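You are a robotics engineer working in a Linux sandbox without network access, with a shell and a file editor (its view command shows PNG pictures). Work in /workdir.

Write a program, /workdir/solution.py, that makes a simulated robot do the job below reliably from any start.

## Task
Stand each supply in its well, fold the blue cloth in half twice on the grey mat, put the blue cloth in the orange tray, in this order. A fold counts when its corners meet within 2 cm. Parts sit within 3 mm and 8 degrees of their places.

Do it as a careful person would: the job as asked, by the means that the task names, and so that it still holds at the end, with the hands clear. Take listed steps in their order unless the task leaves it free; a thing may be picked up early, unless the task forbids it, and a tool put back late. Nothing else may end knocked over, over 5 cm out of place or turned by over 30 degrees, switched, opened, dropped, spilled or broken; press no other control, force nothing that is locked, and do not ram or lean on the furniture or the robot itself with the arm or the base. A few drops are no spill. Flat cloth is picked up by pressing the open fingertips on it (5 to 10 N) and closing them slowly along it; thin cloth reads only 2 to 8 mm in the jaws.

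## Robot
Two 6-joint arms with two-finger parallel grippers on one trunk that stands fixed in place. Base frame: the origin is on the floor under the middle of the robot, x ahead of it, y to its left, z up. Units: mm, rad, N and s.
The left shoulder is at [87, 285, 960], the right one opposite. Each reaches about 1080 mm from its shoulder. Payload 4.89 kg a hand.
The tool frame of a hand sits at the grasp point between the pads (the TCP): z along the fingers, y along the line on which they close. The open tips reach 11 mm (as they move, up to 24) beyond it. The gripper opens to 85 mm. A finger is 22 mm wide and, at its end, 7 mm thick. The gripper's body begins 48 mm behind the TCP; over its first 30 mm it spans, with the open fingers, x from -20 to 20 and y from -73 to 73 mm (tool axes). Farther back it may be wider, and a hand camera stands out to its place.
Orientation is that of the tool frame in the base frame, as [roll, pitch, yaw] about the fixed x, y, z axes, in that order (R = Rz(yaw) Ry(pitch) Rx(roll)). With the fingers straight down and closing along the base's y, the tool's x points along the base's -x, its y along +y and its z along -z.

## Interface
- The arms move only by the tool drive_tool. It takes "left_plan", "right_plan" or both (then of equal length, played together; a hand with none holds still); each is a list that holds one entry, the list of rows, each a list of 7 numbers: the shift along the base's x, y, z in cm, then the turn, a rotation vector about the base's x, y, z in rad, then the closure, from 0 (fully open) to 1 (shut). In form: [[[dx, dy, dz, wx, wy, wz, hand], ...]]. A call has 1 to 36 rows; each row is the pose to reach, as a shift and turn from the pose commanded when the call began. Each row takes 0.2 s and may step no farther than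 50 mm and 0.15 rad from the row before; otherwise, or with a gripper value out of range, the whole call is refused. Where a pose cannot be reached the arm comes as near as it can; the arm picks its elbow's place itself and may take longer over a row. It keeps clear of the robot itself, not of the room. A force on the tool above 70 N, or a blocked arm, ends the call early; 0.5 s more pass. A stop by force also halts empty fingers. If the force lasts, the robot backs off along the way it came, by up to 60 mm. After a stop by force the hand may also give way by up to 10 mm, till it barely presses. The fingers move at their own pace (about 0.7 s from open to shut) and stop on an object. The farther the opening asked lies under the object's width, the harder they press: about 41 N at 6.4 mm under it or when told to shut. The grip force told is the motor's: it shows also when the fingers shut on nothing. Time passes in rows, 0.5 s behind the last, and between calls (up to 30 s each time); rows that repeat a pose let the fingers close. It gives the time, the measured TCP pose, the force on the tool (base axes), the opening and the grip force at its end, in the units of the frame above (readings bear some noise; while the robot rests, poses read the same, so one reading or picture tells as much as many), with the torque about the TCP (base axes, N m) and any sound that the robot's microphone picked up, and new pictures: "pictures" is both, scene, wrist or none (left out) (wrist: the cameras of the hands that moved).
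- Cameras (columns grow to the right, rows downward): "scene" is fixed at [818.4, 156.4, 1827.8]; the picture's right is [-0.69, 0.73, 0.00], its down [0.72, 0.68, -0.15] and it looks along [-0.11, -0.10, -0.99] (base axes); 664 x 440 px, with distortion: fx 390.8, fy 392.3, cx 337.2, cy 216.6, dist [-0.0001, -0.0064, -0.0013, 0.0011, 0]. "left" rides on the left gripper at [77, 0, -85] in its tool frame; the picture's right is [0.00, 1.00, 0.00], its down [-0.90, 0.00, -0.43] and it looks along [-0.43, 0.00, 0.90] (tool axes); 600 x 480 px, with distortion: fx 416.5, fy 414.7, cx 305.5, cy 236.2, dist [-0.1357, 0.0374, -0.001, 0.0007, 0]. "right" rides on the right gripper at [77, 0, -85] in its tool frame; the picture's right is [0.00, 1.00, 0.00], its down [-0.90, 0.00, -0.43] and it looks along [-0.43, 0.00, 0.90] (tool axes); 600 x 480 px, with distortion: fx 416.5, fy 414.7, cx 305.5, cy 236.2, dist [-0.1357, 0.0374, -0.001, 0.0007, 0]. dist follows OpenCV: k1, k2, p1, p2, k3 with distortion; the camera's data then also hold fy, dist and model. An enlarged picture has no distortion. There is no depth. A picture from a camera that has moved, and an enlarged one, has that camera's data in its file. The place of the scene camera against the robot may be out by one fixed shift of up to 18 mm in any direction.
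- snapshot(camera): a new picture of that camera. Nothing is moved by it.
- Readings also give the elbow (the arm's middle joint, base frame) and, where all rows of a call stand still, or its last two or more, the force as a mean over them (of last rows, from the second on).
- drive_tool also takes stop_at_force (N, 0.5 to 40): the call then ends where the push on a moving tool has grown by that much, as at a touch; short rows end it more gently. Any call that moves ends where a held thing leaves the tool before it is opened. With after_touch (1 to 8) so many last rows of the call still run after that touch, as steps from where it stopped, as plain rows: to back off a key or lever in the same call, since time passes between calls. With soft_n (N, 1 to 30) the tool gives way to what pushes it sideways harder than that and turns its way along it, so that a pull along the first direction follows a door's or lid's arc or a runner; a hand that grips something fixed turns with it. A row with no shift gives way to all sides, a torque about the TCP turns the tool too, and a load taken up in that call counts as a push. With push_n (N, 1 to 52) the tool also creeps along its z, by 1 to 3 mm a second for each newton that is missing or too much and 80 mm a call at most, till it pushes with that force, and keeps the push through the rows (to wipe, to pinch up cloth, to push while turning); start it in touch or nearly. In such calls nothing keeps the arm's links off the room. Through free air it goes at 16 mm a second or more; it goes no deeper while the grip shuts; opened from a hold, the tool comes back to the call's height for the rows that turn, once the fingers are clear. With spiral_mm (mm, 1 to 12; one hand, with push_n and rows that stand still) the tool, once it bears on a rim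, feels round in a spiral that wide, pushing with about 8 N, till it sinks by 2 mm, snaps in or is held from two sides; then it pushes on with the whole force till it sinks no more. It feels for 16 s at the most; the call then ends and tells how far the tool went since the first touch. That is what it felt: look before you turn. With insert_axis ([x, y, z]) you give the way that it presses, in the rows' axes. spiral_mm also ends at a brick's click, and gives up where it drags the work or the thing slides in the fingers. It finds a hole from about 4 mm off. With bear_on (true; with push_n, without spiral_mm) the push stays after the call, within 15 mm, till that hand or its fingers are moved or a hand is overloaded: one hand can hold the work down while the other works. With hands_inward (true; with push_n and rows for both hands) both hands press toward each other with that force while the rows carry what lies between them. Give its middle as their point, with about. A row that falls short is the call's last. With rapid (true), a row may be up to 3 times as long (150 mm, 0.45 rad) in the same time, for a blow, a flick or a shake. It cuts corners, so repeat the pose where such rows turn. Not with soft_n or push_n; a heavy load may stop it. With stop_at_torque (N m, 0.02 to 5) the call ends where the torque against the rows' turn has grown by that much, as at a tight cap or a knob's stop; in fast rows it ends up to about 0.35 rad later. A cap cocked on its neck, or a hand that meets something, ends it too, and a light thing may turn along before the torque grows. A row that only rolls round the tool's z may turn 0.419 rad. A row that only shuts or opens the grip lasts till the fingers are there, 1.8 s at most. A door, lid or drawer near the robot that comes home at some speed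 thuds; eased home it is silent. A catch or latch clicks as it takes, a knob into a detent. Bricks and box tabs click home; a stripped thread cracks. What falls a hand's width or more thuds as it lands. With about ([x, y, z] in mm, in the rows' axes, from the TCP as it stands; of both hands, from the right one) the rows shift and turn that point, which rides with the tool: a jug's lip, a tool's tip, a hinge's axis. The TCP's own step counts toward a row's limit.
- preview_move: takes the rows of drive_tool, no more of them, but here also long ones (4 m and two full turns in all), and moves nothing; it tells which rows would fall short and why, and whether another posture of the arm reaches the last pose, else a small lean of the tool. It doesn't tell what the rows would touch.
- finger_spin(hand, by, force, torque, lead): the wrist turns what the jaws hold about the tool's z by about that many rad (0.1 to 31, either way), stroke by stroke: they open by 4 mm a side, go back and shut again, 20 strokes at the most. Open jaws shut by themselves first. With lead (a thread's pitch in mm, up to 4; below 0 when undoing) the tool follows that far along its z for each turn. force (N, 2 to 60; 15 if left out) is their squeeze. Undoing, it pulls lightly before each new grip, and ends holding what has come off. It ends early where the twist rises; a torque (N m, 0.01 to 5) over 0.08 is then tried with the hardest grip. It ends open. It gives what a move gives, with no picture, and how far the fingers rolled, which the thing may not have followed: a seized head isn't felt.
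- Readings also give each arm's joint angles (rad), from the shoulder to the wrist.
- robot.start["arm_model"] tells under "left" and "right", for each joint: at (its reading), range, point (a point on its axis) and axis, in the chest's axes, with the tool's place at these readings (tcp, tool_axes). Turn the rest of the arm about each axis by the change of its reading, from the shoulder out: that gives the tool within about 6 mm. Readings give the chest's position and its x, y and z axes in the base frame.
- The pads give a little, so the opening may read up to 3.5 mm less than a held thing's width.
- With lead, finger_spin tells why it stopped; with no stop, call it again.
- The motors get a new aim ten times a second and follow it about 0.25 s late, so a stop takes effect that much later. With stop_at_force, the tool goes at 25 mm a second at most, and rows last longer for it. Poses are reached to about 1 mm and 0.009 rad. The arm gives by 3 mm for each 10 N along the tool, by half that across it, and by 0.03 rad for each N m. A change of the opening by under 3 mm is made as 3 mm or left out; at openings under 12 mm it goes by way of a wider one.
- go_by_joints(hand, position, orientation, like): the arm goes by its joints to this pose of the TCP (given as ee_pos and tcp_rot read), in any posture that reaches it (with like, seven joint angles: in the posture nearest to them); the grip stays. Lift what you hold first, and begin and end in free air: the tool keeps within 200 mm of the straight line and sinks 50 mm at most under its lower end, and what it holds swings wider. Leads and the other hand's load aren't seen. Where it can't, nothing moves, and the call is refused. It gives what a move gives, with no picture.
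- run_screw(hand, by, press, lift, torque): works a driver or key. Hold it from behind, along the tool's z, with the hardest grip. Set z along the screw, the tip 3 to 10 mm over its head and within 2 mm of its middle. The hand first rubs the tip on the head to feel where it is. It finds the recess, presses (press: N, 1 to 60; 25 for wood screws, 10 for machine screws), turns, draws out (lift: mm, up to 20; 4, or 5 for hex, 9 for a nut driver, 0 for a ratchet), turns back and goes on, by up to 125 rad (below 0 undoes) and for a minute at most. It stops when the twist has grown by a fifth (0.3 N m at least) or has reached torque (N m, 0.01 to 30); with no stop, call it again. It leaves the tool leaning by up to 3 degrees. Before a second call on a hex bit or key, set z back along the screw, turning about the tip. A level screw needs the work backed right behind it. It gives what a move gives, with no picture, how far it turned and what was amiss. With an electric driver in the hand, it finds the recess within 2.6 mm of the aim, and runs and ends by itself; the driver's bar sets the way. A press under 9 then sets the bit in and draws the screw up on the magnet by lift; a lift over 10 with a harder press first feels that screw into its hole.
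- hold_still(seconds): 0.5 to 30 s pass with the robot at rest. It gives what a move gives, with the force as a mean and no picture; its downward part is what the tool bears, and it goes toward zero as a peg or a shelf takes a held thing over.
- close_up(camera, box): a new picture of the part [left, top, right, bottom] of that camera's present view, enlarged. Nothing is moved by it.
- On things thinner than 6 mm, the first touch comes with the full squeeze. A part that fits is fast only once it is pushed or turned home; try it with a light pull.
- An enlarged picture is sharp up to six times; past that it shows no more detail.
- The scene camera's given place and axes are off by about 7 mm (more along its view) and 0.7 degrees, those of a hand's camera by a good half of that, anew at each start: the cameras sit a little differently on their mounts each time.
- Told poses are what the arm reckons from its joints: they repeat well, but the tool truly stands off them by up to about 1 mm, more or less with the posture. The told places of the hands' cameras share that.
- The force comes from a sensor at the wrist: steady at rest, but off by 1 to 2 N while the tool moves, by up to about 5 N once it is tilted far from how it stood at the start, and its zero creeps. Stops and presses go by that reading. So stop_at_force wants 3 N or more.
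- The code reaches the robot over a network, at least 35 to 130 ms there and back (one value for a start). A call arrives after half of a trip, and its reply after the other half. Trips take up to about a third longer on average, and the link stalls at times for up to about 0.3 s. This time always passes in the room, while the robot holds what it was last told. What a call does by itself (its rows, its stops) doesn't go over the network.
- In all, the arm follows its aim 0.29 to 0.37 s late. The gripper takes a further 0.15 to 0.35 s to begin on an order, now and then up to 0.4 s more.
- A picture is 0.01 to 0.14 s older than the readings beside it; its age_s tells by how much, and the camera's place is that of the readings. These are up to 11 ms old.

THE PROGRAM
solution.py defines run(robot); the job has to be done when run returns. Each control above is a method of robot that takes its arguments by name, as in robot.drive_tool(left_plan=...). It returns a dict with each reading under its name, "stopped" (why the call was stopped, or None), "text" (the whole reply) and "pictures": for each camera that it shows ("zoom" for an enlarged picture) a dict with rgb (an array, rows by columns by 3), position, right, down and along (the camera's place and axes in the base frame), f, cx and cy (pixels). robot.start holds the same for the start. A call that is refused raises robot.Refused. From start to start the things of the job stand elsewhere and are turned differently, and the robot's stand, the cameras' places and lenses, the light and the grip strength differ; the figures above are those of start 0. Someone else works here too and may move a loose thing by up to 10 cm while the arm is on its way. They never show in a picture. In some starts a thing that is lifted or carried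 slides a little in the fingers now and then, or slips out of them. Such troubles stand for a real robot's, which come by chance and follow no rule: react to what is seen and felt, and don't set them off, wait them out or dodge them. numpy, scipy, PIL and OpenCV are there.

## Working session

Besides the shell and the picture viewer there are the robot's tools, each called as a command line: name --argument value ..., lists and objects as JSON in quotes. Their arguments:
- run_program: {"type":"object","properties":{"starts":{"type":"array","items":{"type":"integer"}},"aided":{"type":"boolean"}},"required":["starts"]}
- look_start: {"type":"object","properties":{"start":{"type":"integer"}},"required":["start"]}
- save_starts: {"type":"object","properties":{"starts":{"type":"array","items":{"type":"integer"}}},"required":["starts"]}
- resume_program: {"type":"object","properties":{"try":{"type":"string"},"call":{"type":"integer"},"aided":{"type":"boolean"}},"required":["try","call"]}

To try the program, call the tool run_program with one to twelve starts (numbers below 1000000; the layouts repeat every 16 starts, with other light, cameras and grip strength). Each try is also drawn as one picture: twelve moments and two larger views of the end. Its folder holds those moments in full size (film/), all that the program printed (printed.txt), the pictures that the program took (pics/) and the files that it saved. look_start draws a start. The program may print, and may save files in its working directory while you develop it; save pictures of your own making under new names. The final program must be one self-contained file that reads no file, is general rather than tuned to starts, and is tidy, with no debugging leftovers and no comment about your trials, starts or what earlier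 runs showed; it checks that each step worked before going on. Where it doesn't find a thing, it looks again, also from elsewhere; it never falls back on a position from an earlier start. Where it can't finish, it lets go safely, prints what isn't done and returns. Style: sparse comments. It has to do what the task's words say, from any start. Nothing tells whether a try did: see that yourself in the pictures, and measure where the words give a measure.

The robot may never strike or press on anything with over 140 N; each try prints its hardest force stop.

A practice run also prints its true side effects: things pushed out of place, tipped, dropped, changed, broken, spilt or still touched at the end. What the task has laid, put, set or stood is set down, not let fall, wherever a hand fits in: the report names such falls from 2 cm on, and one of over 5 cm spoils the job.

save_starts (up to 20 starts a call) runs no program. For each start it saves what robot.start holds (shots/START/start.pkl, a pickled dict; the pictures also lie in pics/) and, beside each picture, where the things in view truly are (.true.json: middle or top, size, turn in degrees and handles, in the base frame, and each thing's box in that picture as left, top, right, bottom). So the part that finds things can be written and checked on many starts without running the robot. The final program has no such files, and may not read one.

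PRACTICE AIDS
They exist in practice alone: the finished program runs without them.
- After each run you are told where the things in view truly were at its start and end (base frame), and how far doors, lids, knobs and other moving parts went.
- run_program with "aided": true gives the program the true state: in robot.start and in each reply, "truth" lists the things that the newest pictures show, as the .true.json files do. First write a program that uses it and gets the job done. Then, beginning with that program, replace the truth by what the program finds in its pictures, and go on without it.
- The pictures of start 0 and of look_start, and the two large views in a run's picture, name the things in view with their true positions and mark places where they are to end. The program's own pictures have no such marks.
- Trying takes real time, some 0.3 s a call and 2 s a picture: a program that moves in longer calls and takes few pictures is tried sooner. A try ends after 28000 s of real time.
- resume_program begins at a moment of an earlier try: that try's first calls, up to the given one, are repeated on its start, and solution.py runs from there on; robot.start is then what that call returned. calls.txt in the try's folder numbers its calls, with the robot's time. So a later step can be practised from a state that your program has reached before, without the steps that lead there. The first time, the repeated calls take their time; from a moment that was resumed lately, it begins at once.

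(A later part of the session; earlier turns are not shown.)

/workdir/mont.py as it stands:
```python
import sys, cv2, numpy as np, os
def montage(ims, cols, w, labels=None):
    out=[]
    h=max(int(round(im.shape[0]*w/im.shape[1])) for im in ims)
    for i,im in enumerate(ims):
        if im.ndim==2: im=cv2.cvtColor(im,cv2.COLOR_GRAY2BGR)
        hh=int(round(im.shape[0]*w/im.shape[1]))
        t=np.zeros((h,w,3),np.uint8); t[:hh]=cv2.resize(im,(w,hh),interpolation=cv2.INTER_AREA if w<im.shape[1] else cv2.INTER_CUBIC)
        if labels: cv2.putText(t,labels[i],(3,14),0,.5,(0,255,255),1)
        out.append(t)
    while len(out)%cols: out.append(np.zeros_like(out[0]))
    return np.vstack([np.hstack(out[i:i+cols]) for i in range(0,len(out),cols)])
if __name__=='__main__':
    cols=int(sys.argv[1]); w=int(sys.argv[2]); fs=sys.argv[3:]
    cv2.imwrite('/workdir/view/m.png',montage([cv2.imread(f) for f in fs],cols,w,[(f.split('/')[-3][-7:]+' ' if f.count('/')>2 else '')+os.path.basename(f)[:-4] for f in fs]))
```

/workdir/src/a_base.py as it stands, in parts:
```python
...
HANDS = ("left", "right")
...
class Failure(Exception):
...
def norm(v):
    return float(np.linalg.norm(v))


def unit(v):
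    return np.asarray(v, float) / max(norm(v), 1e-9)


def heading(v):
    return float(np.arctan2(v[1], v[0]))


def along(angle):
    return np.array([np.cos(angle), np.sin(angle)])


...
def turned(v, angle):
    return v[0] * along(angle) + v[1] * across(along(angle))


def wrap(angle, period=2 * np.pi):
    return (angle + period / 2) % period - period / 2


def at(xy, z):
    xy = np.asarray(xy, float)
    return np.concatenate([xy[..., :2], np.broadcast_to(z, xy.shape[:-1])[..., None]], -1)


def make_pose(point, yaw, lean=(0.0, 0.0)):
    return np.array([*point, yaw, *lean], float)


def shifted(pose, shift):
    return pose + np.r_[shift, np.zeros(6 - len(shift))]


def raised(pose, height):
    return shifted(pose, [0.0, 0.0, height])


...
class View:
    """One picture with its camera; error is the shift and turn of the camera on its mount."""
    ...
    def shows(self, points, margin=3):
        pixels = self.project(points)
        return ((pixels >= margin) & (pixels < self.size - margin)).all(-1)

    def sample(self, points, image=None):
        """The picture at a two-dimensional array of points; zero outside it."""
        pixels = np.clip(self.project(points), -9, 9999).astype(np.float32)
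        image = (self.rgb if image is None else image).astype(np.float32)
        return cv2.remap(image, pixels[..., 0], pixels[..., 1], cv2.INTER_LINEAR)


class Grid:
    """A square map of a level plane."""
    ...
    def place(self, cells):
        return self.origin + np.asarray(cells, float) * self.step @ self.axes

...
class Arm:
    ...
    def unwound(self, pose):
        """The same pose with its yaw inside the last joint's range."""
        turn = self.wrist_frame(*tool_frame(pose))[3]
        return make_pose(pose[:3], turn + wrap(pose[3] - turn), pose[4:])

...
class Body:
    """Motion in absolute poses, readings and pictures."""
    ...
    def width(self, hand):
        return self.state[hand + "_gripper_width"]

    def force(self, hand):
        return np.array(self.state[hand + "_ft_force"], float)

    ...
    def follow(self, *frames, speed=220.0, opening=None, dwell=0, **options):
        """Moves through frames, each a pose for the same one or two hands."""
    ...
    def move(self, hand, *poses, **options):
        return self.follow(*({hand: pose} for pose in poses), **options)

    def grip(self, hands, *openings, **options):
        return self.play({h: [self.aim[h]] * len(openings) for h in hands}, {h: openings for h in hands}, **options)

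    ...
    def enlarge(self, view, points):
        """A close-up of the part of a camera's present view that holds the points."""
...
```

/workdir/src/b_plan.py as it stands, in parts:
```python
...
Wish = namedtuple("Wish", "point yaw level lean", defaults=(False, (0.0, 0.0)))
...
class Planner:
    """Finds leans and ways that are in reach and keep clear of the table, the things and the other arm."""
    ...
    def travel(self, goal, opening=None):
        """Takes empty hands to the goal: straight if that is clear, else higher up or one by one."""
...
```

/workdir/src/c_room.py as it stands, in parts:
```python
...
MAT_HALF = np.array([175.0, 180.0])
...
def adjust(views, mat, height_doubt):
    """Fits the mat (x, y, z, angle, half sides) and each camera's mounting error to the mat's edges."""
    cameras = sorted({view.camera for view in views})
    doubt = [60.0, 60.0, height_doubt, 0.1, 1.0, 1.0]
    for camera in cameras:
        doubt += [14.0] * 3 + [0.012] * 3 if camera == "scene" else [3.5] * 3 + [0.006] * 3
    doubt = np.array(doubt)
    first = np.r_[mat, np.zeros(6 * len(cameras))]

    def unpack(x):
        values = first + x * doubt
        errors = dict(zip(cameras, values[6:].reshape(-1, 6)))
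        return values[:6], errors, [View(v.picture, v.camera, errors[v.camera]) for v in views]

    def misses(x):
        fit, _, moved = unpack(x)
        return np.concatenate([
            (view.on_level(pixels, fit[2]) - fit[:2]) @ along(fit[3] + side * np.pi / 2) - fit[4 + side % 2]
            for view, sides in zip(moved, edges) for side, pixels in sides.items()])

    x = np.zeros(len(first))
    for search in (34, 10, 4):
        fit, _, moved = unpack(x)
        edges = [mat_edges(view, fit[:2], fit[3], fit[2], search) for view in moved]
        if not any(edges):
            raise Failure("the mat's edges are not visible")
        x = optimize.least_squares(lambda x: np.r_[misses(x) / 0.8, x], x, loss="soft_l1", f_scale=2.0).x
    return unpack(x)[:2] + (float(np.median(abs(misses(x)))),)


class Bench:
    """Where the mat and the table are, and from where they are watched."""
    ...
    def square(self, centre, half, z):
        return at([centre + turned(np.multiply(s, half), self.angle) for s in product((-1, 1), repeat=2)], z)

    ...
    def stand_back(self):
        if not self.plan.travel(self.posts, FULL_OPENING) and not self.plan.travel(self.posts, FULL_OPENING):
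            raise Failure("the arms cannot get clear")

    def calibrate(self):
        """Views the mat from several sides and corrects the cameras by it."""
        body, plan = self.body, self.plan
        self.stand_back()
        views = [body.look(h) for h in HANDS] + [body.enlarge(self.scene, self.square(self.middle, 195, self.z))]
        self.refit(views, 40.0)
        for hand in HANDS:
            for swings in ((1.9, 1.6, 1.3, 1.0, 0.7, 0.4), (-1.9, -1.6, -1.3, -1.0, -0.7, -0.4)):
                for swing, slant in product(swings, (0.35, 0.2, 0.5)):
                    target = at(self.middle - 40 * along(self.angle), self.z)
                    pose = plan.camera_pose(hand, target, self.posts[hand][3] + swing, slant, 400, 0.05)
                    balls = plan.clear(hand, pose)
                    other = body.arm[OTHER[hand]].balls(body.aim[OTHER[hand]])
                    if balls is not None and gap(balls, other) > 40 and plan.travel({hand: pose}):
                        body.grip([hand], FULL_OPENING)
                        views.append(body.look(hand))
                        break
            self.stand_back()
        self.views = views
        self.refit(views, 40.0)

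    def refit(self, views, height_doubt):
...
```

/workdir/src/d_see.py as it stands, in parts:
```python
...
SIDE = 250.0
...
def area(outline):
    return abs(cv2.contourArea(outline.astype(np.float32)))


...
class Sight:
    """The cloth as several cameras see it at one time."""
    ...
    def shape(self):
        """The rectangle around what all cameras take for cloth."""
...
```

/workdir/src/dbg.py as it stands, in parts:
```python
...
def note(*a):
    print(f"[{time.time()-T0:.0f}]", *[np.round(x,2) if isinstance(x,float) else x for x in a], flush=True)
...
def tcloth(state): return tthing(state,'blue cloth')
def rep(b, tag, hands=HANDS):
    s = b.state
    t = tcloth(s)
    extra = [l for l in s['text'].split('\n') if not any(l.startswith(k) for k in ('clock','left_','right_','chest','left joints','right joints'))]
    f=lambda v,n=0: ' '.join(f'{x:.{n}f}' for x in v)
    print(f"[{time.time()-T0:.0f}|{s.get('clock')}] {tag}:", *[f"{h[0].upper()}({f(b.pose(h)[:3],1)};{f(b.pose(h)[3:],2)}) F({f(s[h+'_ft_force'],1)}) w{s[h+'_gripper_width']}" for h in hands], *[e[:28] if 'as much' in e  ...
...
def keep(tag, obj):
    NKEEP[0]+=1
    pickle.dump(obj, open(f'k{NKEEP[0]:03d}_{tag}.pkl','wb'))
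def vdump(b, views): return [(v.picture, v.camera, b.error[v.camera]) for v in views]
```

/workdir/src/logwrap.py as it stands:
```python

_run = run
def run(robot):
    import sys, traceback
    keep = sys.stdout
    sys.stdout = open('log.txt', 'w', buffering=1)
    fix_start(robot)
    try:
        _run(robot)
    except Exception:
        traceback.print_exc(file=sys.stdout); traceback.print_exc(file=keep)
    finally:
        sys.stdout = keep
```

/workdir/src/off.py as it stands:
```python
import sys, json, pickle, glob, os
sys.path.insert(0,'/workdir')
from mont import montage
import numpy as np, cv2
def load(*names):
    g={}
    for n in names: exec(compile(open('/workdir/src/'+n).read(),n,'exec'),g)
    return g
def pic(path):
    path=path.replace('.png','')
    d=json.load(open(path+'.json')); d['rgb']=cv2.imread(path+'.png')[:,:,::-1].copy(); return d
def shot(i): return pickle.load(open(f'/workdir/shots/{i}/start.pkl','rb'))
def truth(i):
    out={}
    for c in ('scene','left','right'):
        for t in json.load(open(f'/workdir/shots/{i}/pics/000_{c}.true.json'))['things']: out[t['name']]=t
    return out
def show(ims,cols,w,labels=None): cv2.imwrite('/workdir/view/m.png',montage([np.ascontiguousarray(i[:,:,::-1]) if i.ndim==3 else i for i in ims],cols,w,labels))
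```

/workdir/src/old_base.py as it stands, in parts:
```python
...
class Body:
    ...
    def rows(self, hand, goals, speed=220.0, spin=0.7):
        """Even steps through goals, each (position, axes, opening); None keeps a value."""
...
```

```bash
cd /workdir && cat > src/e_cloth.py <<'E'


# ---------------------------------------------------------------- handling the cloth

PINCH_OPENING = 48.0
CORNER_INSET = 34.0
EDGE_INSET = 15.0

# A pinch: its middle, the heading it closes along, and the heading of the cloth's way from the first hold to the second.
Hold = namedtuple("Hold", "point axis way")


def centre_line(centre, angle, width):
    """Holds at both ends of the line that halves a rectangle whose length runs along the angle."""
    way = angle - np.pi / 2
    return [Hold(centre + sign * (width / 2 - EDGE_INSET) * along(way), angle, way) for sign in (-1, 1)]


class Cloth:
    def __init__(self, bench):
        self.bench, self.body, self.plan = bench, bench.body, bench.plan
        self.z = bench.z + 2

    def look(self, near=None):
        bench = self.bench
        bench.stand_back()
        near = bench.middle if near is None else near
        views = [self.body.enlarge(view, bench.square(near, 200, self.z)) for view in bench.watch]
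        keep("look", (vdump(self.body, views), bench.white, near, self.z))
        sight = Sight(views, bench.white, near, self.z)
        if not sight.views:
            raise Failure("the cloth was not found")
        return sight

    def grasps(self, holds):
        """Ways for two hands to take the holds, as cost and poses in the holds' order."""
        found = []
        for hands, flips in product(permutations(HANDS), product((1, -1), repeat=2)):
            poses = [self.body.arm[h].unwound(make_pose(at(hold.point, self.z), hold.axis + flip * np.pi / 2))
                     for h, hold, flip in zip(hands, holds, flips)]
            cost, frame = self.plan.frame({h: Wish(p[:3], p[3], True) for h, p in zip(hands, poses)})
            if frame:
                found.append((cost, {h: frame[h] for h in hands}))
        return sorted(found, key=lambda grasp: grasp[0])

    def places(self, width, length):
        """Cost, middle and direction of the spots on the mat where a rectangle can lie."""
        found = []
        for turn, x, y in product(np.arange(8) * np.pi / 4, (-100, -70, -40, -15, 30), (-30, 0, 30)):
            half = np.max([abs(turned([length / 2, sign * width / 2], turn)) for sign in (1, -1)], 0)
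            if (abs(np.array([x, y])) + half < MAT_HALF - 8).all():
                cost = (abs(x + 15) + abs(y)) / 500 + 0.02 * abs(wrap(turn))
                found.append((cost, self.bench.middle + turned([x, y], self.bench.angle), self.bench.angle + turn))
        return sorted(found, key=lambda place: place[0])

    def sweep(self, holds, grasp, span, hang, line, angle):
        """Wishes that lift the holds, bring them over the spot and lay the cloth down behind them."""
        chord = holds[1].point - holds[0].point
        first = heading(chord)
        turn = wrap(angle - np.pi / 2 - first)
        middle = holds[0].point + chord / 2
        top = line + along(angle) * hang

        def step(centre, part, apart, height, level=False):
            return {h: Wish(at(centre + sign * apart / 2 * along(first + part * turn), self.z + height),
                            grasp[h][3] + part * (turn - wrap(hold.way - first)), level)
                    for h, hold, sign in zip(grasp, holds, (-1, 1))}

        close = min(span, norm(chord))
        return [step(middle, 0, norm(chord), 50), step(middle, 0, close, hang),
                step((middle + top) / 2, 0.5, close, hang + 25), step(top, 1, span, hang + 25),
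                step(top, 1, span, hang - 12), step((top + line) / 2, 1, span, hang * 0.38), step(line, 1, span, 7, True)]

    def lay_plan(self, holds, span, width, length, inset=0.0, last=False):
        """The cheapest frames from the pinch to the cloth's lying where it can be taken again."""
        best = (np.inf, None)
        grasps = self.grasps(holds)
        for cost, centre, angle in self.places(width, length) if grasps else ():
            if cost + grasps[0][0] >= best[0]:
                break
            if not last:
                lines = [centre_line(centre, angle + np.pi / 2, length)]
                lines += [centre_line(centre, angle, width)] * (width == length)
                cost += min([grasp[0] for line in lines for grasp in self.grasps(line)], default=np.inf)
            for more, grasp in grasps:
                if cost + more < best[0]:
                    line = centre - along(angle) * (length / 2 - inset)
                    steps = self.sweep(holds, grasp, span, length - 0.6 * inset, line, angle)
                    if cost + more + self.plan.frames(steps[:-4:-2])[0] < np.inf:
                        total, frames = self.plan.frames(steps, grasp, 3 * (best[0] - cost - more))
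                        if frames:
                            best = (cost + more + total / 3, [grasp] + frames)
        note("plan", best[0], *(["\n", [(h, p.round(2)) for h, p in f.items()]] for f in (best[1] or [])[::7]))
        return best[1]

    def pinch(self, frame):
        body, hands = self.body, list(frame)
        if not self.plan.travel({h: raised(frame[h], 85) for h in hands}, PINCH_OPENING):
            return False
        if not body.follow({h: raised(frame[h], 5) for h in hands}, speed=110):
            body.grip(hands, *[PINCH_OPENING] * 5, 30, 14, 0, push_n=7)
            rep(body, "pinch", hands)
            body.follow({h: raised(body.aim[h], 14) for h in hands}, speed=40)
            rep(body, "pinched", hands)
            if self.held(hands):
                return True
        self.release(hands)
        return False

    def held(self, hands):
        return all(self.body.width(h) > 0.6 for h in hands)

    def release(self, hands):
        body = self.body
        body.grip(hands, 25, 56)
        body.follow({h: raised(body.aim[h], 70) for h in hands}, speed=120)

    def stretch(self, hands):
        """Parts the hands till the cloth is taut; gives each hand's shift."""
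        body = self.body
        way = unit(body.aim[hands[1]][:3] - body.aim[hands[0]][:3])
        start = {h: body.aim[h] for h in hands}
        slack = None
        for extra in np.arange(0, 56, 4.0):
            body.follow({h: shifted(start[h], sign * extra * way) for h, sign in zip(hands, (-1, 1))}, dwell=2)
            pull = (body.force(hands[0]) - body.force(hands[1])) @ way
            note("stretch", extra, pull)
            slack = pull if slack is None else min(slack, pull)
            if pull - slack > 2.5 or not self.held(hands):
                break
        return {h: sign * (extra - 2) * way for h, sign in zip(hands, (-1, 1))}

    def carry(self, frames, taut=False):
        body, hands = self.body, list(frames[0])
        if not self.pinch(frames[0]):
            return False
        body.follow(*frames[1:5], speed=110, dwell=3)
        rep(body, "up", hands); peek(self.bench)
        if taut:
            shift = self.stretch(hands)
            frames = [{h: shifted(f[h], shift[h]) for h in hands} for f in frames]
        body.follow(*frames[5:], speed=90, dwell=1)
        rep(body, "down", hands); peek(self.bench)
        self.release(hands)
        return True

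    def corner_pairs(self, sight):
        """Holds at two corners that are likely to share an edge, likeliest first."""
        outline = sight.shape().outline
        corners = [corner for corner in sight.corners()[:5] if corner.quality > 0.35]
        note("corners", *[(c.point.round(), round(heading(c.inward), 2), round(c.quality, 2)) for c in corners])
        pairs = []
        for a, b in permutations(corners, 2):
            start, end = (np.linalg.norm(outline - c.point[:2], axis=1).argmin() for c in (a, b))
            way = (end - start) % len(outline)
            if 100 < norm(a.point - b.point) < SIDE + 12 and way < 380:
                holds = [Hold(c.point[:2] + CORNER_INSET * c.inward, heading(c.inward), heading(c.inward) - turn)
                         for c, turn in ((a, np.pi / 4), (b, 3 * np.pi / 4))]
                pairs.append((a.quality * b.quality / (1 + ((way - 240) / 80) ** 2), holds))
        return [holds for _, holds in sorted(pairs, key=lambda pair: -pair[0])]

    def slide(self, shape):
        """Presses on the cloth and draws it toward where both hands reach."""
        body, bench = self.body, self.bench
        goal = bench.middle - 70 * along(bench.angle)
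        start = shape.outline.mean(0)
        yaw = heading(start - goal)
        plans = [self.plan.frames([{h: Wish(at(p, self.z), bench.angle + wrap(yaw - bench.angle, np.pi), True)}
                                   for p in (start, goal)]) for h in HANDS]
        frames = min(plans, key=lambda plan: plan[0])[1]
        if frames:
            (hand, pose), = frames[0].items()
            self.plan.travel({hand: raised(pose, 90)}, 60)
            body.move(hand, raised(pose, 12), speed=100)
            body.grip([hand], *[60] * 4, push_n=4)
            rep(body, "press", [hand])
            body.move(hand, raised(frames[1][hand], body.aim[hand][2] - self.z), speed=60, push_n=4)
            rep(body, "slid", [hand])
            body.move(hand, raised(body.aim[hand], 90), speed=120)
E
python3 - <<'E'
s=open('/workdir/src/c_room.py').read()
s=s.replace('''        views = [body.look(h) for h in HANDS] + [body.enlarge(self.scene, self.square(self.middle, 195, self.z))]
        self.refit(views, 40.0)
''','''        self.watch = [self.scene] + [body.look(h) for h in HANDS]
        views = [body.enlarge(self.scene, self.square(self.middle, 195, self.z))] + self.watch[1:]
        if QUICK: return self.refit(views, 0.5)
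        self.refit(views, 40.0)
''').replace("doubt = [60.0, 60.0, height_doubt, 0.1, 1.0, 1.0]","doubt = [60.0, 60.0, height_doubt, 0.1, 0.3, 0.3]")
open('/workdir/src/c_room.py','w').write(s)
E
cat >> src/dbg.py <<'E'
QUICK=False
def peek(be, cams=('scene',)):
    for c in cams:
        if c=='scene': be.body.enlarge(be.scene, be.square(be.middle, 200, be.z))
        else: be.body.look(c)
def tr(b):
    t=tcloth(b.robot.snapshot(camera='scene')) if b.robot.start.get('truth') else None
    if t: note('TRUE', '|'.join(' '.join(f'{x:.0f}' for x in c) for c in t['own_corners']), t['lies_open'], t['top_z'])
def save_bench(be):
    d={k:v for k,v in be.__dict__.items() if k not in('body','plan','scene','watch','views')}
    pickle.dump((d, vdump(be.body,be.watch), be.body.error), open('bench.pkl','wb'))
def load_bench(b, path):
    d,w,e=pickle.load(open(path,'rb'))
    be=Bench.__new__(Bench); be.__dict__.update(d); be.body=b; b.error.update(e); be.plan=Planner(b,be.table)
    be.watch=[View(*x) for x in w]; be.scene=be.watch[0]; return be
def get_bench(b):
    import glob
    if b.robot.start['clock']>1:
        n=os.getcwd().split('start')[-1].split('_')[0]
        return load_bench(b, sorted(glob.glob(f'/workdir/runs/*_start{n}/bench.pkl'))[-1])
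    be=Bench(b); be.calibrate(); save_bench(be); return be
E
cat > src/exp.py <<'E'

QUICK=True
def run(robot):
    b = Body(robot)
    be = get_bench(b)
    c = Cloth(be)
    for k in range(4):
        s = c.look(); sh = s.shape(); tr(b)
        note('shape', sh.centre, sh.angle, sh.sides, sh.fill, area(sh.outline)/62500)
        if k==3 or area(sh.outline)/62500>.95: break
        for holds in c.corner_pairs(s)[:2 if k else 1]:
            fr = c.lay_plan(holds, 160, SIDE, SIDE, 25)
            if fr:
                c.carry(fr, True); break
        else:
            c.slide(sh)
E
./build.sh a_base.py b_plan.py c_room.py d_see.py e_cloth.py dbg.py exp.py logwrap.py
cat > /tmp/t.py <<'E'
import sys; sys.path.insert(0,'/workdir/src')
from off import *
import time
g=load('a_base.py','b_plan.py','c_room.py','d_see.py','e_cloth.py','dbg.py'); globals().update(g)
class R: pass
for s in (0,1,4,5,7,11,14,15):
    d=pickle.load(open(f'/workdir/runs/010_start{s}/k002_cloth.pkl','rb'))
    c=pickle.load(open(f'/workdir/runs/010_start{s}/k001_calib.pkl','rb'))
    T=truth(s); mid=np.array(T['grey mat']['top'][:2])
    vs=[View(*x) for x in [c[2]]+d]
    pts=at(Grid(mid,150,6.,-np.pi/4*(s==4)).points,742)
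    wh={v.camera:np.median(v.sample(pts)[v.shows(pts)],0) for v in vs}
    S=Sight(vs,wh,mid,744)
    r=R(); r.start=shot(s); b=Body(r); be=Bench.__new__(Bench); be.body=b; be.plan=Planner(b,740); be.z=742; be.middle=mid; be.angle=-np.pi/4*(s==4)
    C=Cloth(be); print('start',s)
    h=C.corner_pairs(S)[0]
    C.lay_plan(h,160,250,250,25)
E
python3 /tmp/t.py
```

```text
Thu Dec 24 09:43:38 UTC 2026
start 0
[0] corners (array([726.,   5., 743.]), -0.33, np.float64(2.43)) (array([892., -69., 775.]), 3.13, np.float64(0.82)) (array([846., 122., 748.]), -0.88, np.float64(0.41)) (array([844., 108., 763.]), -1.13, np.float64(0.4))
[5] plan 0.56 ['\n', [('left', array([758.65,  -5.54, 744.  ,  -1.9 ,  -0.03,  -0.09])), ('right', array([858.29, -68.16, 744.  ,   1.56,   0.  ,   0.18]))]] ['\n', [('left', array([725.  ,  80.  , 751.  ,  -2.36,  -0.  ,  -0.  ])), ('right', array([725.  , -80.  , 751.  ,  -0.79,   0.  ,  -0.  ]))]]
start 1
[5] corners (array([724., -72., 745.]), -0.26, np.float64(2.41)) (array([ 887., -140.,  743.]), -3.06, np.float64(1.73)) (array([839.,  36., 764.]), -1.21, np.float64(0.86)) (array([837.,  38., 740.]), -1.11, np.float64(0.43))
[9] plan 0.38 ['\n', [('left', array([756.55, -80.5 , 744.  ,  -1.83,  -0.  ,  -0.  ])), ('right', array([ 852.98, -142.99,  744.  ,    1.66,   -0.02,    0.18]))]] ['\n', [('left', array([675.  , -20.  , 751.  ,  -2.36,  -0.  ,  -0.  ])), ('right', array([ 675.  , -180.  ,  751.  ,   -0.79,    0.  ,   -0.  ]))]]
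start 4
[9] corners (array([ 533., -523.,  743.]), -1.03, np.float64(2.39)) (array([ 607., -704.,  745.]), 2.43, np.float64(1.24)) (array([ 694., -516.,  739.]), -1.88, np.float64(0.82))
[9] plan inf
start 5
[9] corners (array([819., -43., 744.]), 0.19, np.float64(2.43)) (array([1003.,  -36.,  742.]), -2.48, np.float64(1.09)) (array([873.,  98., 743.]), -0.52, np.float64(0.58))
[9] plan inf
start 7
[9] corners (array([ 763., -114.,  747.]), -0.09, np.float64(2.32)) (array([ 945., -161.,  744.]), -2.89, np.float64(1.39))
[13] plan 0.55 ['\n', [('left', array([ 797.29, -116.83,  744.  ,   -1.66,   -0.01,   -0.09])), ('right', array([ 911.69, -169.28,  744.  ,    1.82,   -0.02,    0.09]))]] ['\n', [('left', array([ 745.  , -200.  ,  751.  ,   -0.79,    0.19,   -0.19])), ('right', array([ 905.  , -200.  ,  751.  ,    0.79,   -0.06,   -0.06]))]]
start 11
[13] corners (array([ 783., -162.,  743.]), -0.75, np.float64(2.14)) (array([858., -73., 749.]), -0.71, np.float64(1.1)) (array([ 941., -276.,  754.]), 2.9, np.float64(1.09)) (array([ 835., -129.,  740.]), -0.66, np.float64(0.67)) (array([ 857., -106.,  739.]), -0.86, np.float64(0.67))
[13] plan inf
start 14
[13] corners (array([914., -43., 738.]), -3.02, np.float64(2.19)) (array([731., -27., 751.]), 0.15, np.float64(1.82)) (array([822.,  84., 737.]), -0.41, np.float64(0.41)) (array([875., 100., 775.]), -2.52, np.float64(0.39)) (array([830.,  98., 735.]), -0.5, np.float64(0.36))
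[19] plan 0.42 ['\n', [('left', array([764.99, -21.59, 744.  ,  -1.42,   0.01,  -0.09])), ('right', array([880.52, -47.39, 744.  ,   1.69,  -0.02,   0.18]))]] ['\n', [('left', array([675.  ,  80.  , 751.  ,  -2.36,  -0.  ,  -0.  ])), ('right', array([675.  , -80.  , 751.  ,  -0.79,   0.  ,  -0.  ]))]]
start 15
[19] corners (array([696.,  70., 740.]), -0.25, np.float64(2.42)) (array([871.,  -7., 739.]), 3.13, np.float64(2.06)) (array([868., 172., 745.]), -2.21, np.float64(1.25)) (array([809., 157., 785.]), -1.73, np.float64(0.49)) (array([790., 115., 771.]), -2.48, np.float64(0.38))
[24] plan 0.24 ['\n', [('left', array([728.83,  62.08, 744.  ,  -1.82,  -0.  ,  -0.  ])), ('right', array([837.38,  -6.71, 744.  ,   1.56,   0.  ,   0.09]))]] ['\n', [('left', array([675.  , 130.  , 751.  ,  -2.36,  -0.  ,  -0.  ])), ('right', array([675.  , -30.  , 751.  ,  -0.79,   0.  ,  -0.  ]))]]
```

run_program --starts '[0,1,4,5,7,11,14,15]' --aided true

```text
start 0: the program ran to its end; ended at 157 s after 74 calls; force stops 0; side effects: none; picture: runs/011_start0/film.png
truly, at the start (base frame, mm): glue stick middle [796.0, 233.0, 784.0], turned -140.0 degrees; small alcohol bottle middle [713.0, 355.0, 792.0], turned -173.0 degrees; grease pot middle [834.0, 333.0, 768.0], turned -11.0 degrees; dust brush middle [747.0, 413.0, 779.0], turned -75.0 degrees; scouring block middle [739.0, 298.0, 770.0], turned -80.0 degrees; blue cloth middle [824.0, -6.0, 763.0], its own corners [[841.0, 119.0, 757.0], [834.0, 20.0, 743.0], [895.0, -69.0, 765.0], [726.0, 4.0, 743.0]], 31% lying open; grey mat top [865.0, 0.0, 742.0], turned -90.0 degrees; care tray top [850.0, -320.0, 744.0], turned -90.0 degrees
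truly, at the end (base frame, mm): glue stick middle [796.0, 233.0, 784.0], turned -140.0 degrees; small alcohol bottle middle [713.0, 355.0, 792.0], turned -173.0 degrees; grease pot middle [834.0, 333.0, 768.0], turned -11.0 degrees; dust brush middle [747.0, 413.0, 779.0], turned -75.0 degrees; scouring block middle [739.0, 298.0, 770.0], turned -80.0 degrees; blue cloth middle [744.0, 18.0, 747.0], its own corners [[694.0, 179.0, 749.0], [890.0, 18.0, 743.0], [708.0, -154.0, 743.0], [778.0, 35.0, 750.0]], 63% lying open; grey mat top [865.0, 0.0, 742.0], turned -90.0 degrees; care tray top [850.0, -320.0, 744.0], turned -90.0 degrees; orange tray middle [850.0, -320.0, 751.0], turned -90.0 degrees

start 1: the program ran to its end; ended at 117 s after 55 calls; force stops 0; side effects: none; picture: runs/011_start1/film.png
truly, at the start (base frame, mm): glue stick middle [794.0, 115.0, 784.0], turned 122.0 degrees; small alcohol bottle middle [672.0, 215.0, 792.0], turned 138.0 degrees; grease pot middle [664.0, 287.0, 768.0], turned -35.0 degrees; dust brush middle [751.0, 188.0, 779.0], turned -66.0 degrees; scouring block middle [697.0, 140.0, 770.0], turned 72.0 degrees; blue cloth middle [818.0, -71.0, 761.0], its own corners [[837.0, 34.0, 743.0], [848.0, -62.0, 743.0], [885.0, -140.0, 743.0], [724.0, -72.0, 743.0]], 30% lying open; grey mat top [815.0, -100.0, 742.0], turned -90.0 degrees; care tray top [800.0, -420.0, 744.0], turned -90.0 degrees; orange tray middle [800.0, -420.0, 751.0], turned -90.0 degrees
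truly, at the end (base frame, mm): glue stick middle [794.0, 115.0, 784.0], turned 122.0 degrees; small alcohol bottle middle [672.0, 215.0, 792.0], turned 138.0 degrees; dust brush middle [751.0, 188.0, 779.0], turned -66.0 degrees; scouring block middle [697.0, 140.0, 770.0], turned 72.0 degrees; blue cloth middle [861.0, -75.0, 751.0], its own corners [[752.0, -68.0, 743.0], [832.0, 5.0, 743.0], [788.0, -105.0, 743.0], [890.0, -202.0, 743.0]], 41% lying open; grey mat top [815.0, -100.0, 742.0], turned -90.0 degrees; care tray top [800.0, -420.0, 744.0], turned -90.0 degrees

start 4: the program ran to its end; ended at 47 s after 40 calls; force stops 0; side effects: none; picture: runs/011_start4/film.png
truly, at the start (base frame, mm): glue stick middle [947.0, -231.0, 784.0], turned -8.0 degrees; small alcohol bottle middle [741.0, -318.0, 792.0], turned -26.0 degrees; grease pot middle [693.0, -275.0, 768.0], turned 82.0 degrees; dust brush middle [826.0, -261.0, 779.0], turned -168.0 degrees; scouring block middle [874.0, -82.0, 770.0], turned -144.0 degrees; blue cloth middle [601.0, -594.0, 759.0], its own corners [[692.0, -513.0, 743.0], [635.0, -599.0, 743.0], [606.0, -702.0, 746.0], [533.0, -524.0, 743.0]], 33% lying open; grey mat top [576.0, -576.0, 742.0], turned -135.0 degrees; care tray top [339.0, -792.0, 744.0], turned -135.0 degrees; orange tray middle [339.0, -792.0, 751.0], turned -135.0 degrees
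truly, at the end (base frame, mm): glue stick middle [947.0, -231.0, 784.0], turned -8.0 degrees; small alcohol bottle middle [741.0, -318.0, 792.0], turned -26.0 degrees; grease pot middle [693.0, -275.0, 768.0], turned 82.0 degrees; dust brush middle [826.0, -261.0, 779.0], turned -168.0 degrees; scouring block middle [874.0, -82.0, 770.0], turned -144.0 degrees; blue cloth middle [529.0, -537.0, 750.0], its own corners [[650.0, -452.0, 743.0], [615.0, -576.0, 743.0], [474.0, -673.0, 743.0], [441.0, -478.0, 743.0]], 49% lying open; grey mat top [576.0, -576.0, 742.0], turned -135.0 degrees; care tray top [339.0, -792.0, 744.0], turned -135.0 degrees; orange tray middle [339.0, -792.0, 751.0], turned -135.0 degrees

start 5: the program ran to its end; ended at 115 s after 59 calls; force stops 0; side effects: none; picture: runs/011_start5/film.png
truly, at the start (base frame, mm): glue stick middle [771.0, 306.0, 784.0], turned 52.0 degrees; small alcohol bottle middle [735.0, 197.0, 793.0], turned -2.0 degrees; grease pot middle [708.0, 483.0, 768.0], turned -30.0 degrees; dust brush middle [827.0, 461.0, 779.0], turned -52.0 degrees; scouring block middle [696.0, 377.0, 770.0], turned 158.0 degrees; blue cloth middle [908.0, -4.0, 760.0], its own corners [[872.0, 100.0, 743.0], [911.0, 12.0, 743.0], [1003.0, -34.0, 743.0], [819.0, -42.0, 743.0]], 31% lying open; grey mat top [865.0, 0.0, 742.0], turned -90.0 degrees; care tray top [850.0, -320.0, 744.0], turned -90.0 degrees
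truly, at the end (base frame, mm): glue stick middle [771.0, 306.0, 784.0], turned 52.0 degrees; small alcohol bottle middle [735.0, 197.0, 793.0], turned -2.0 degrees; grease pot middle [708.0, 483.0, 768.0], turned -30.0 degrees; dust brush middle [827.0, 461.0, 779.0], turned -52.0 degrees; scouring block middle [696.0, 377.0, 770.0], turned 158.0 degrees; blue cloth middle [789.0, -9.0, 746.0], its own corners [[902.0, 131.0, 743.0], [908.0, -118.0, 743.0], [726.0, -98.0, 743.0], [739.0, 20.0, 743.0]], 80% lying open; grey mat top [865.0, 0.0, 742.0], turned -90.0 degrees; care tray top [850.0, -320.0, 744.0], turned -90.0 degrees; orange tray middle [850.0, -320.0, 751.0], turned -90.0 degrees

start 7: the program ran to its end; ended at 45 s after 30 calls; force stops 0; side effects: none; picture: runs/011_start7/film.png
truly, at the start (base frame, mm): glue stick middle [852.0, 297.0, 784.0], turned 159.0 degrees; small alcohol bottle middle [743.0, 312.0, 792.0], turned 167.0 degrees; grease pot middle [729.0, 189.0, 768.0], turned 4.0 degrees; dust brush middle [691.0, 273.0, 779.0], turned -114.0 degrees; scouring block middle [757.0, 388.0, 770.0], turned 93.0 degrees; blue cloth middle [865.0, -102.0, 759.0], its own corners [[881.0, 14.0, 744.0], [892.0, -81.0, 743.0], [944.0, -158.0, 743.0], [764.0, -114.0, 743.0]], 32% lying open; grey mat top [865.0, -100.0, 742.0], turned -90.0 degrees; care tray top [850.0, -420.0, 744.0], turned -90.0 degrees; orange tray middle [850.0, -420.0, 751.0], turned -90.0 degrees
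truly, at the end (base frame, mm): glue stick middle [852.0, 297.0, 784.0], turned 159.0 degrees; small alcohol bottle middle [743.0, 312.0, 792.0], turned 167.0 degrees; grease pot middle [729.0, 189.0, 768.0], turned 4.0 degrees; dust brush middle [691.0, 273.0, 779.0], turned -114.0 degrees; scouring block middle [757.0, 388.0, 770.0], turned 93.0 degrees; blue cloth middle [828.0, -106.0, 744.0], its own corners [[699.0, 24.0, 743.0], [950.0, 14.0, 743.0], [946.0, -236.0, 745.0], [710.0, -219.0, 743.0]], 97% lying open; grey mat top [865.0, -100.0, 742.0], turned -90.0 degrees; care tray top [850.0, -420.0, 744.0], turned -90.0 degrees; orange tray middle [850.0, -420.0, 751.0], turned -90.0 degrees

start 11: the program ran to its end; ended at 114 s after 64 calls; force stops 0; side effects: none; picture: runs/011_start11/film.png
truly, at the start (base frame, mm): glue stick middle [798.0, 350.0, 784.0], turned 110.0 degrees; small alcohol bottle middle [763.0, 197.0, 792.0], turned 157.0 degrees; grease pot middle [651.0, 201.0, 768.0], turned 49.0 degrees; dust brush middle [636.0, 254.0, 779.0], turned -105.0 degrees; scouring block middle [670.0, 357.0, 770.0], turned 136.0 degrees; blue cloth middle [866.0, -179.0, 760.0], its own corners [[856.0, -70.0, 752.0], [832.0, -152.0, 743.0], [940.0, -272.0, 753.0], [782.0, -162.0, 743.0]], 34% lying open; grey mat top [815.0, -150.0, 742.0], turned -90.0 degrees; care tray top [800.0, -470.0, 744.0], turned -90.0 degrees; orange tray middle [800.0, -470.0, 751.0], turned -90.0 degrees
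truly, at the end (base frame, mm): glue stick middle [798.0, 350.0, 784.0], turned 110.0 degrees; small alcohol bottle middle [763.0, 197.0, 792.0], turned 157.0 degrees; grease pot middle [651.0, 201.0, 768.0], turned 49.0 degrees; scouring block middle [670.0, 357.0, 770.0], turned 136.0 degrees; blue cloth middle [865.0, -135.0, 750.0], its own corners [[890.0, 11.0, 743.0], [816.0, -142.0, 758.0], [899.0, -267.0, 743.0], [793.0, -119.0, 743.0]], 42% lying open; grey mat top [815.0, -150.0, 742.0], turned -90.0 degrees; care tray top [800.0, -470.0, 744.0], turned -90.0 degrees; orange tray middle [800.0, -470.0, 751.0], turned -90.0 degrees

start 14: the program ran to its end; ended at 137 s after 59 calls; force stops 0; side effects: none; picture: runs/011_start14/film.png
truly, at the start (base frame, mm): glue stick middle [708.0, 268.0, 784.0], turned 149.0 degrees; small alcohol bottle middle [743.0, 350.0, 792.0], turned 128.0 degrees; grease pot middle [633.0, 201.0, 768.0], turned 135.0 degrees; dust brush middle [754.0, 402.0, 779.0], turned -92.0 degrees; scouring block middle [638.0, 325.0, 770.0], turned -11.0 degrees; blue cloth middle [827.0, 24.0, 760.0], its own corners [[838.0, 137.0, 744.0], [839.0, 51.0, 743.0], [913.0, -40.0, 743.0], [756.0, -18.0, 743.0]], 33% lying open; grey mat top [815.0, 0.0, 742.0], turned -90.0 degrees; care tray top [800.0, -320.0, 744.0], turned -90.0 degrees; orange tray middle [800.0, -320.0, 751.0], turned -90.0 degrees
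truly, at the end (base frame, mm): glue stick middle [708.0, 268.0, 784.0], turned 149.0 degrees; small alcohol bottle middle [743.0, 350.0, 792.0], turned 128.0 degrees; grease pot middle [633.0, 201.0, 768.0], turned 135.0 degrees; scouring block middle [638.0, 325.0, 770.0], turned -11.0 degrees; blue cloth middle [818.0, -1.0, 745.0], its own corners [[933.0, 122.0, 746.0], [922.0, -120.0, 743.0], [693.0, -125.0, 748.0], [729.0, 92.0, 744.0]], 93% lying open; grey mat top [815.0, 0.0, 742.0], turned -90.0 degrees; care tray top [800.0, -320.0, 744.0], turned -90.0 degrees

start 15: the program ran to its end; ended at 50 s after 27 calls; force stops 0; side effects: none; picture: runs/011_start15/film.png
truly, at the start (base frame, mm): glue stick middle [806.0, 561.0, 784.0], turned 32.0 degrees; small alcohol bottle middle [760.0, 321.0, 792.0], turned 116.0 degrees; grease pot middle [662.0, 326.0, 768.0], turned -140.0 degrees; dust brush middle [734.0, 387.0, 779.0], turned -81.0 degrees; scouring block middle [724.0, 594.0, 770.0], turned 3.0 degrees; blue cloth middle [800.0, 70.0, 760.0], its own corners [[870.0, 169.0, 743.0], [819.0, 89.0, 743.0], [870.0, -8.0, 743.0], [696.0, 70.0, 743.0]], 34% lying open; grey mat top [815.0, 50.0, 742.0], turned -90.0 degrees; care tray top [800.0, -270.0, 744.0], turned -90.0 degrees
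truly, at the end (base frame, mm): glue stick middle [806.0, 561.0, 784.0], turned 32.0 degrees; small alcohol bottle middle [760.0, 321.0, 792.0], turned 116.0 degrees; grease pot middle [662.0, 326.0, 768.0], turned -140.0 degrees; dust brush middle [734.0, 387.0, 779.0], turned -81.0 degrees; scouring block middle [724.0, 594.0, 770.0], turned 3.0 degrees; blue cloth middle [763.0, 55.0, 744.0], its own corners [[885.0, 191.0, 743.0], [888.0, -58.0, 743.0], [642.0, -55.0, 743.0], [659.0, 153.0, 743.0]], 92% lying open; grey mat top [815.0, 50.0, 742.0], turned -90.0 degrees; care tray top [800.0, -270.0, 744.0], turned -90.0 degrees; orange tray middle [800.0, -270.0, 751.0], turned -90.0 degrees
```

```bash
cd /workdir && cat > seq.py <<'E'
# rectified scene close-ups of runs, one row per run:  seq.py W half run...
import sys; sys.path.insert(0,'/workdir/src')
from off import *
g=load('a_base.py'); globals().update(g)
W=int(sys.argv[1]); rows=[]
for r in sys.argv[2:]:
    r,*sl=r.split(':')
    s=int(r.split('start')[1].split('_')[0])%16; mid=np.array(truth(s)['grey mat']['top'][:2]); row=[]
    for f in sorted(glob.glob(f'/workdir/runs/{r}/pics/*zoom*.png')):
        p=pic(f)
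        if p['position'][2]>1400:
            v=View(p,'scene'); G=Grid(mid,195,390/W,np.pi/2-np.pi/4*(s==4))
            if not v.shows(at(mid,744)): continue
            im=v.sample(at(G.points,744)); im=np.clip(im*(105/np.median(im.mean(-1))),0,255).astype(np.uint8)[:,::-1]
            row.append((im,f"{r.split('start')[1]}:{os.path.basename(f)[:3]}"))
    if sl: row=row[int(sl[0] or 0):int(sl[1]) if len(sl)>1 and sl[1] else None]
    rows.append(row)
n=min(max(map(len,rows)),2000//W); ims=[];lab=[]
for row in rows:
    row+= [(np.zeros_like(row[0][0]),'')]*(-len(row)%n)
    ims+=[a for a,b in row]; lab+=[b for a,b in row]
show(ims,n,W,lab)
E
python3 seq.py 200 011_start{0,1,4,5,7,11,14,15}; grep -v "^.*plan\|corners" runs/011_start1/log.txt | cut -c1-220 | head -40
```

```text
[11] mat [ 812.356 -100.561  741.952   -0.005  175.042  179.987] 0.06 {'left': array([-4.772,  2.891, -5.675, -0.002, -0.001, -0.006]), 'right': array([-0.671,  2.363,  6.261, -0.003, -0.001, -0.001]), 'scene': array([-1
[17] TRUE 837 34 743|848 -62 743|885 -140 743|724 -72 743 0.3 807.0
[17] shape [831.284 -92.548] 0.55 [174.884 152.812] 0.57 0.24
[61|20.9] pinch: L(754.1 -82.4 743.4;-1.84 -0.01 -0.09) F(1.3 -1.6 5.9) w3.2 R(848.8 -143.0 744.2;1.65 -0.01 0.09) F(-2.7 -0.4 7.8) w0.0 ('844 35 743|853 -55 749|892 -122 743|742 -84 743', 0.28, 795.0)
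[69|22.0] pinched: L(752.7 -81.7 752.6;-1.84 -0.02 -0.09) F(-0.6 -0.6 0.3) w3.2 R(849.5 -143.6 754.9;1.65 -0.01 0.09) F(-0.3 -0.1 0.2) w0.0 ('846 37 743|852 -55 748|891 -120 743|746 -85 743', 0.28, 794.0)
[89] TRUE 851 39 743|854 -55 745|886 -130 743|713 -77 743 0.34 793.0
[89] shape [821.438 -87.35 ] 0.59 [183.549 175.521] 0.6 0.31
[150|49.1] pinch: L(743.3 -84.7 744.6;-1.79 -0.04 -0.17) F(2.6 -2.4 7.0) w6.4 R(848.4 -131.5 745.7;1.62 -0.01 0.19) F(-4.2 1.3 7.1) w1.2 ('855 37 743|859 -50 743|882 -130 743|730 -86 743', 0.31, 788.0)
[160|51.0] pinched: L(742.0 -84.5 754.2;-1.79 -0.05 -0.17) F(-0.7 -1.5 -0.5) w3.2 R(849.7 -132.1 756.0;1.62 -0.01 0.18) F(-0.6 0.3 0.6) w1.2 ('856 37 743|859 -49 743|883 -132 743|735 -86 744', 0.32, 789.0)
[186|56.6] up: L(843.4 -45.7 999.3;-2.16 0.15 -0.26) F(0.0 0.0 -0.6) w3.2 R(890.8 -162.1 1000.5;0.08 0.06 0.11) F(-0.8 -0.2 0.3) w0.0 stopped in row 24 (right hand): the held thing left the tool; the commanded pose is no
[192] stretch 0.0 0.18
[216|64.0] down: L(673.6 -22.0 751.1;-2.36 -0.00 -0.00) F(0.6 -0.7 0.0) w3.2 R(671.2 -178.3 750.9;-0.79 0.00 -0.00) F(0.1 -0.1 0.1) w0.0 ('811 7 762|869 -19 746|813 -81 743|667 -16 743', 0.35, 782.0)
[235] TRUE 812 6 763|870 -18 744|814 -81 743|649 -32 743 0.38 782.0
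[235] shape [773.123 -23.346] 0.13 [249.1   125.573] 0.69 0.34
[292|90.0] pinch: R(681.9 -33.7 746.2;-1.67 0.02 0.18) F(1.3 -1.0 6.4) w4.1 L(798.2 -50.8 745.4;-2.78 -0.17 -0.06) F(-2.6 0.0 9.0) w6.7 ('823 -8 761|868 -39 745|810 -84 743|671 -31 743', 0.34, 780.0)
[301|92.0] pinched: R(680.5 -34.0 756.3;-1.66 0.02 0.18) F(-0.3 0.0 0.5) w4.1 L(797.5 -50.1 755.2;-2.78 -0.17 -0.06) F(-0.2 -0.7 1.0) w2.3 ('824 -10 760|865 -47 743|804 -89 743|674 -32 745', 0.34, 790.0)
[336|99.8] up: R(661.6 -173.5 1001.5;0.78 0.01 0.02) F(2.4 18.8 0.1) w4.3 L(660.6 -26.4 1000.4;-0.80 0.00 -0.02) F(-1.4 -19.0 -0.4) w3.2 ('658 -63 902|678 10 925|672 -78 872|668 -176 990', 0.24, 1031.0)
[342] stretch 0.0 37.62
[347] stretch 4.0 39.02
[352] stretch 8.0 50.42
[377|109.1] down: R(895.9 -179.3 749.0;0.78 0.01 0.02) F(0.9 18.2 2.8) w4.3 L(894.9 -23.4 748.0;-0.80 0.13 -0.14) F(-2.5 -19.6 0.2) w2.3 ('766 -61 743|831 6 745|790 -104 743|904 -185 743', 0.37, 774.0)
[400] TRUE 752 -68 743|832 5 743|788 -105 743|890 -202 743 0.41 771.0
[400] shape [862.822 -78.722] 2.21 [222.098 168.251] 0.65 0.39
```

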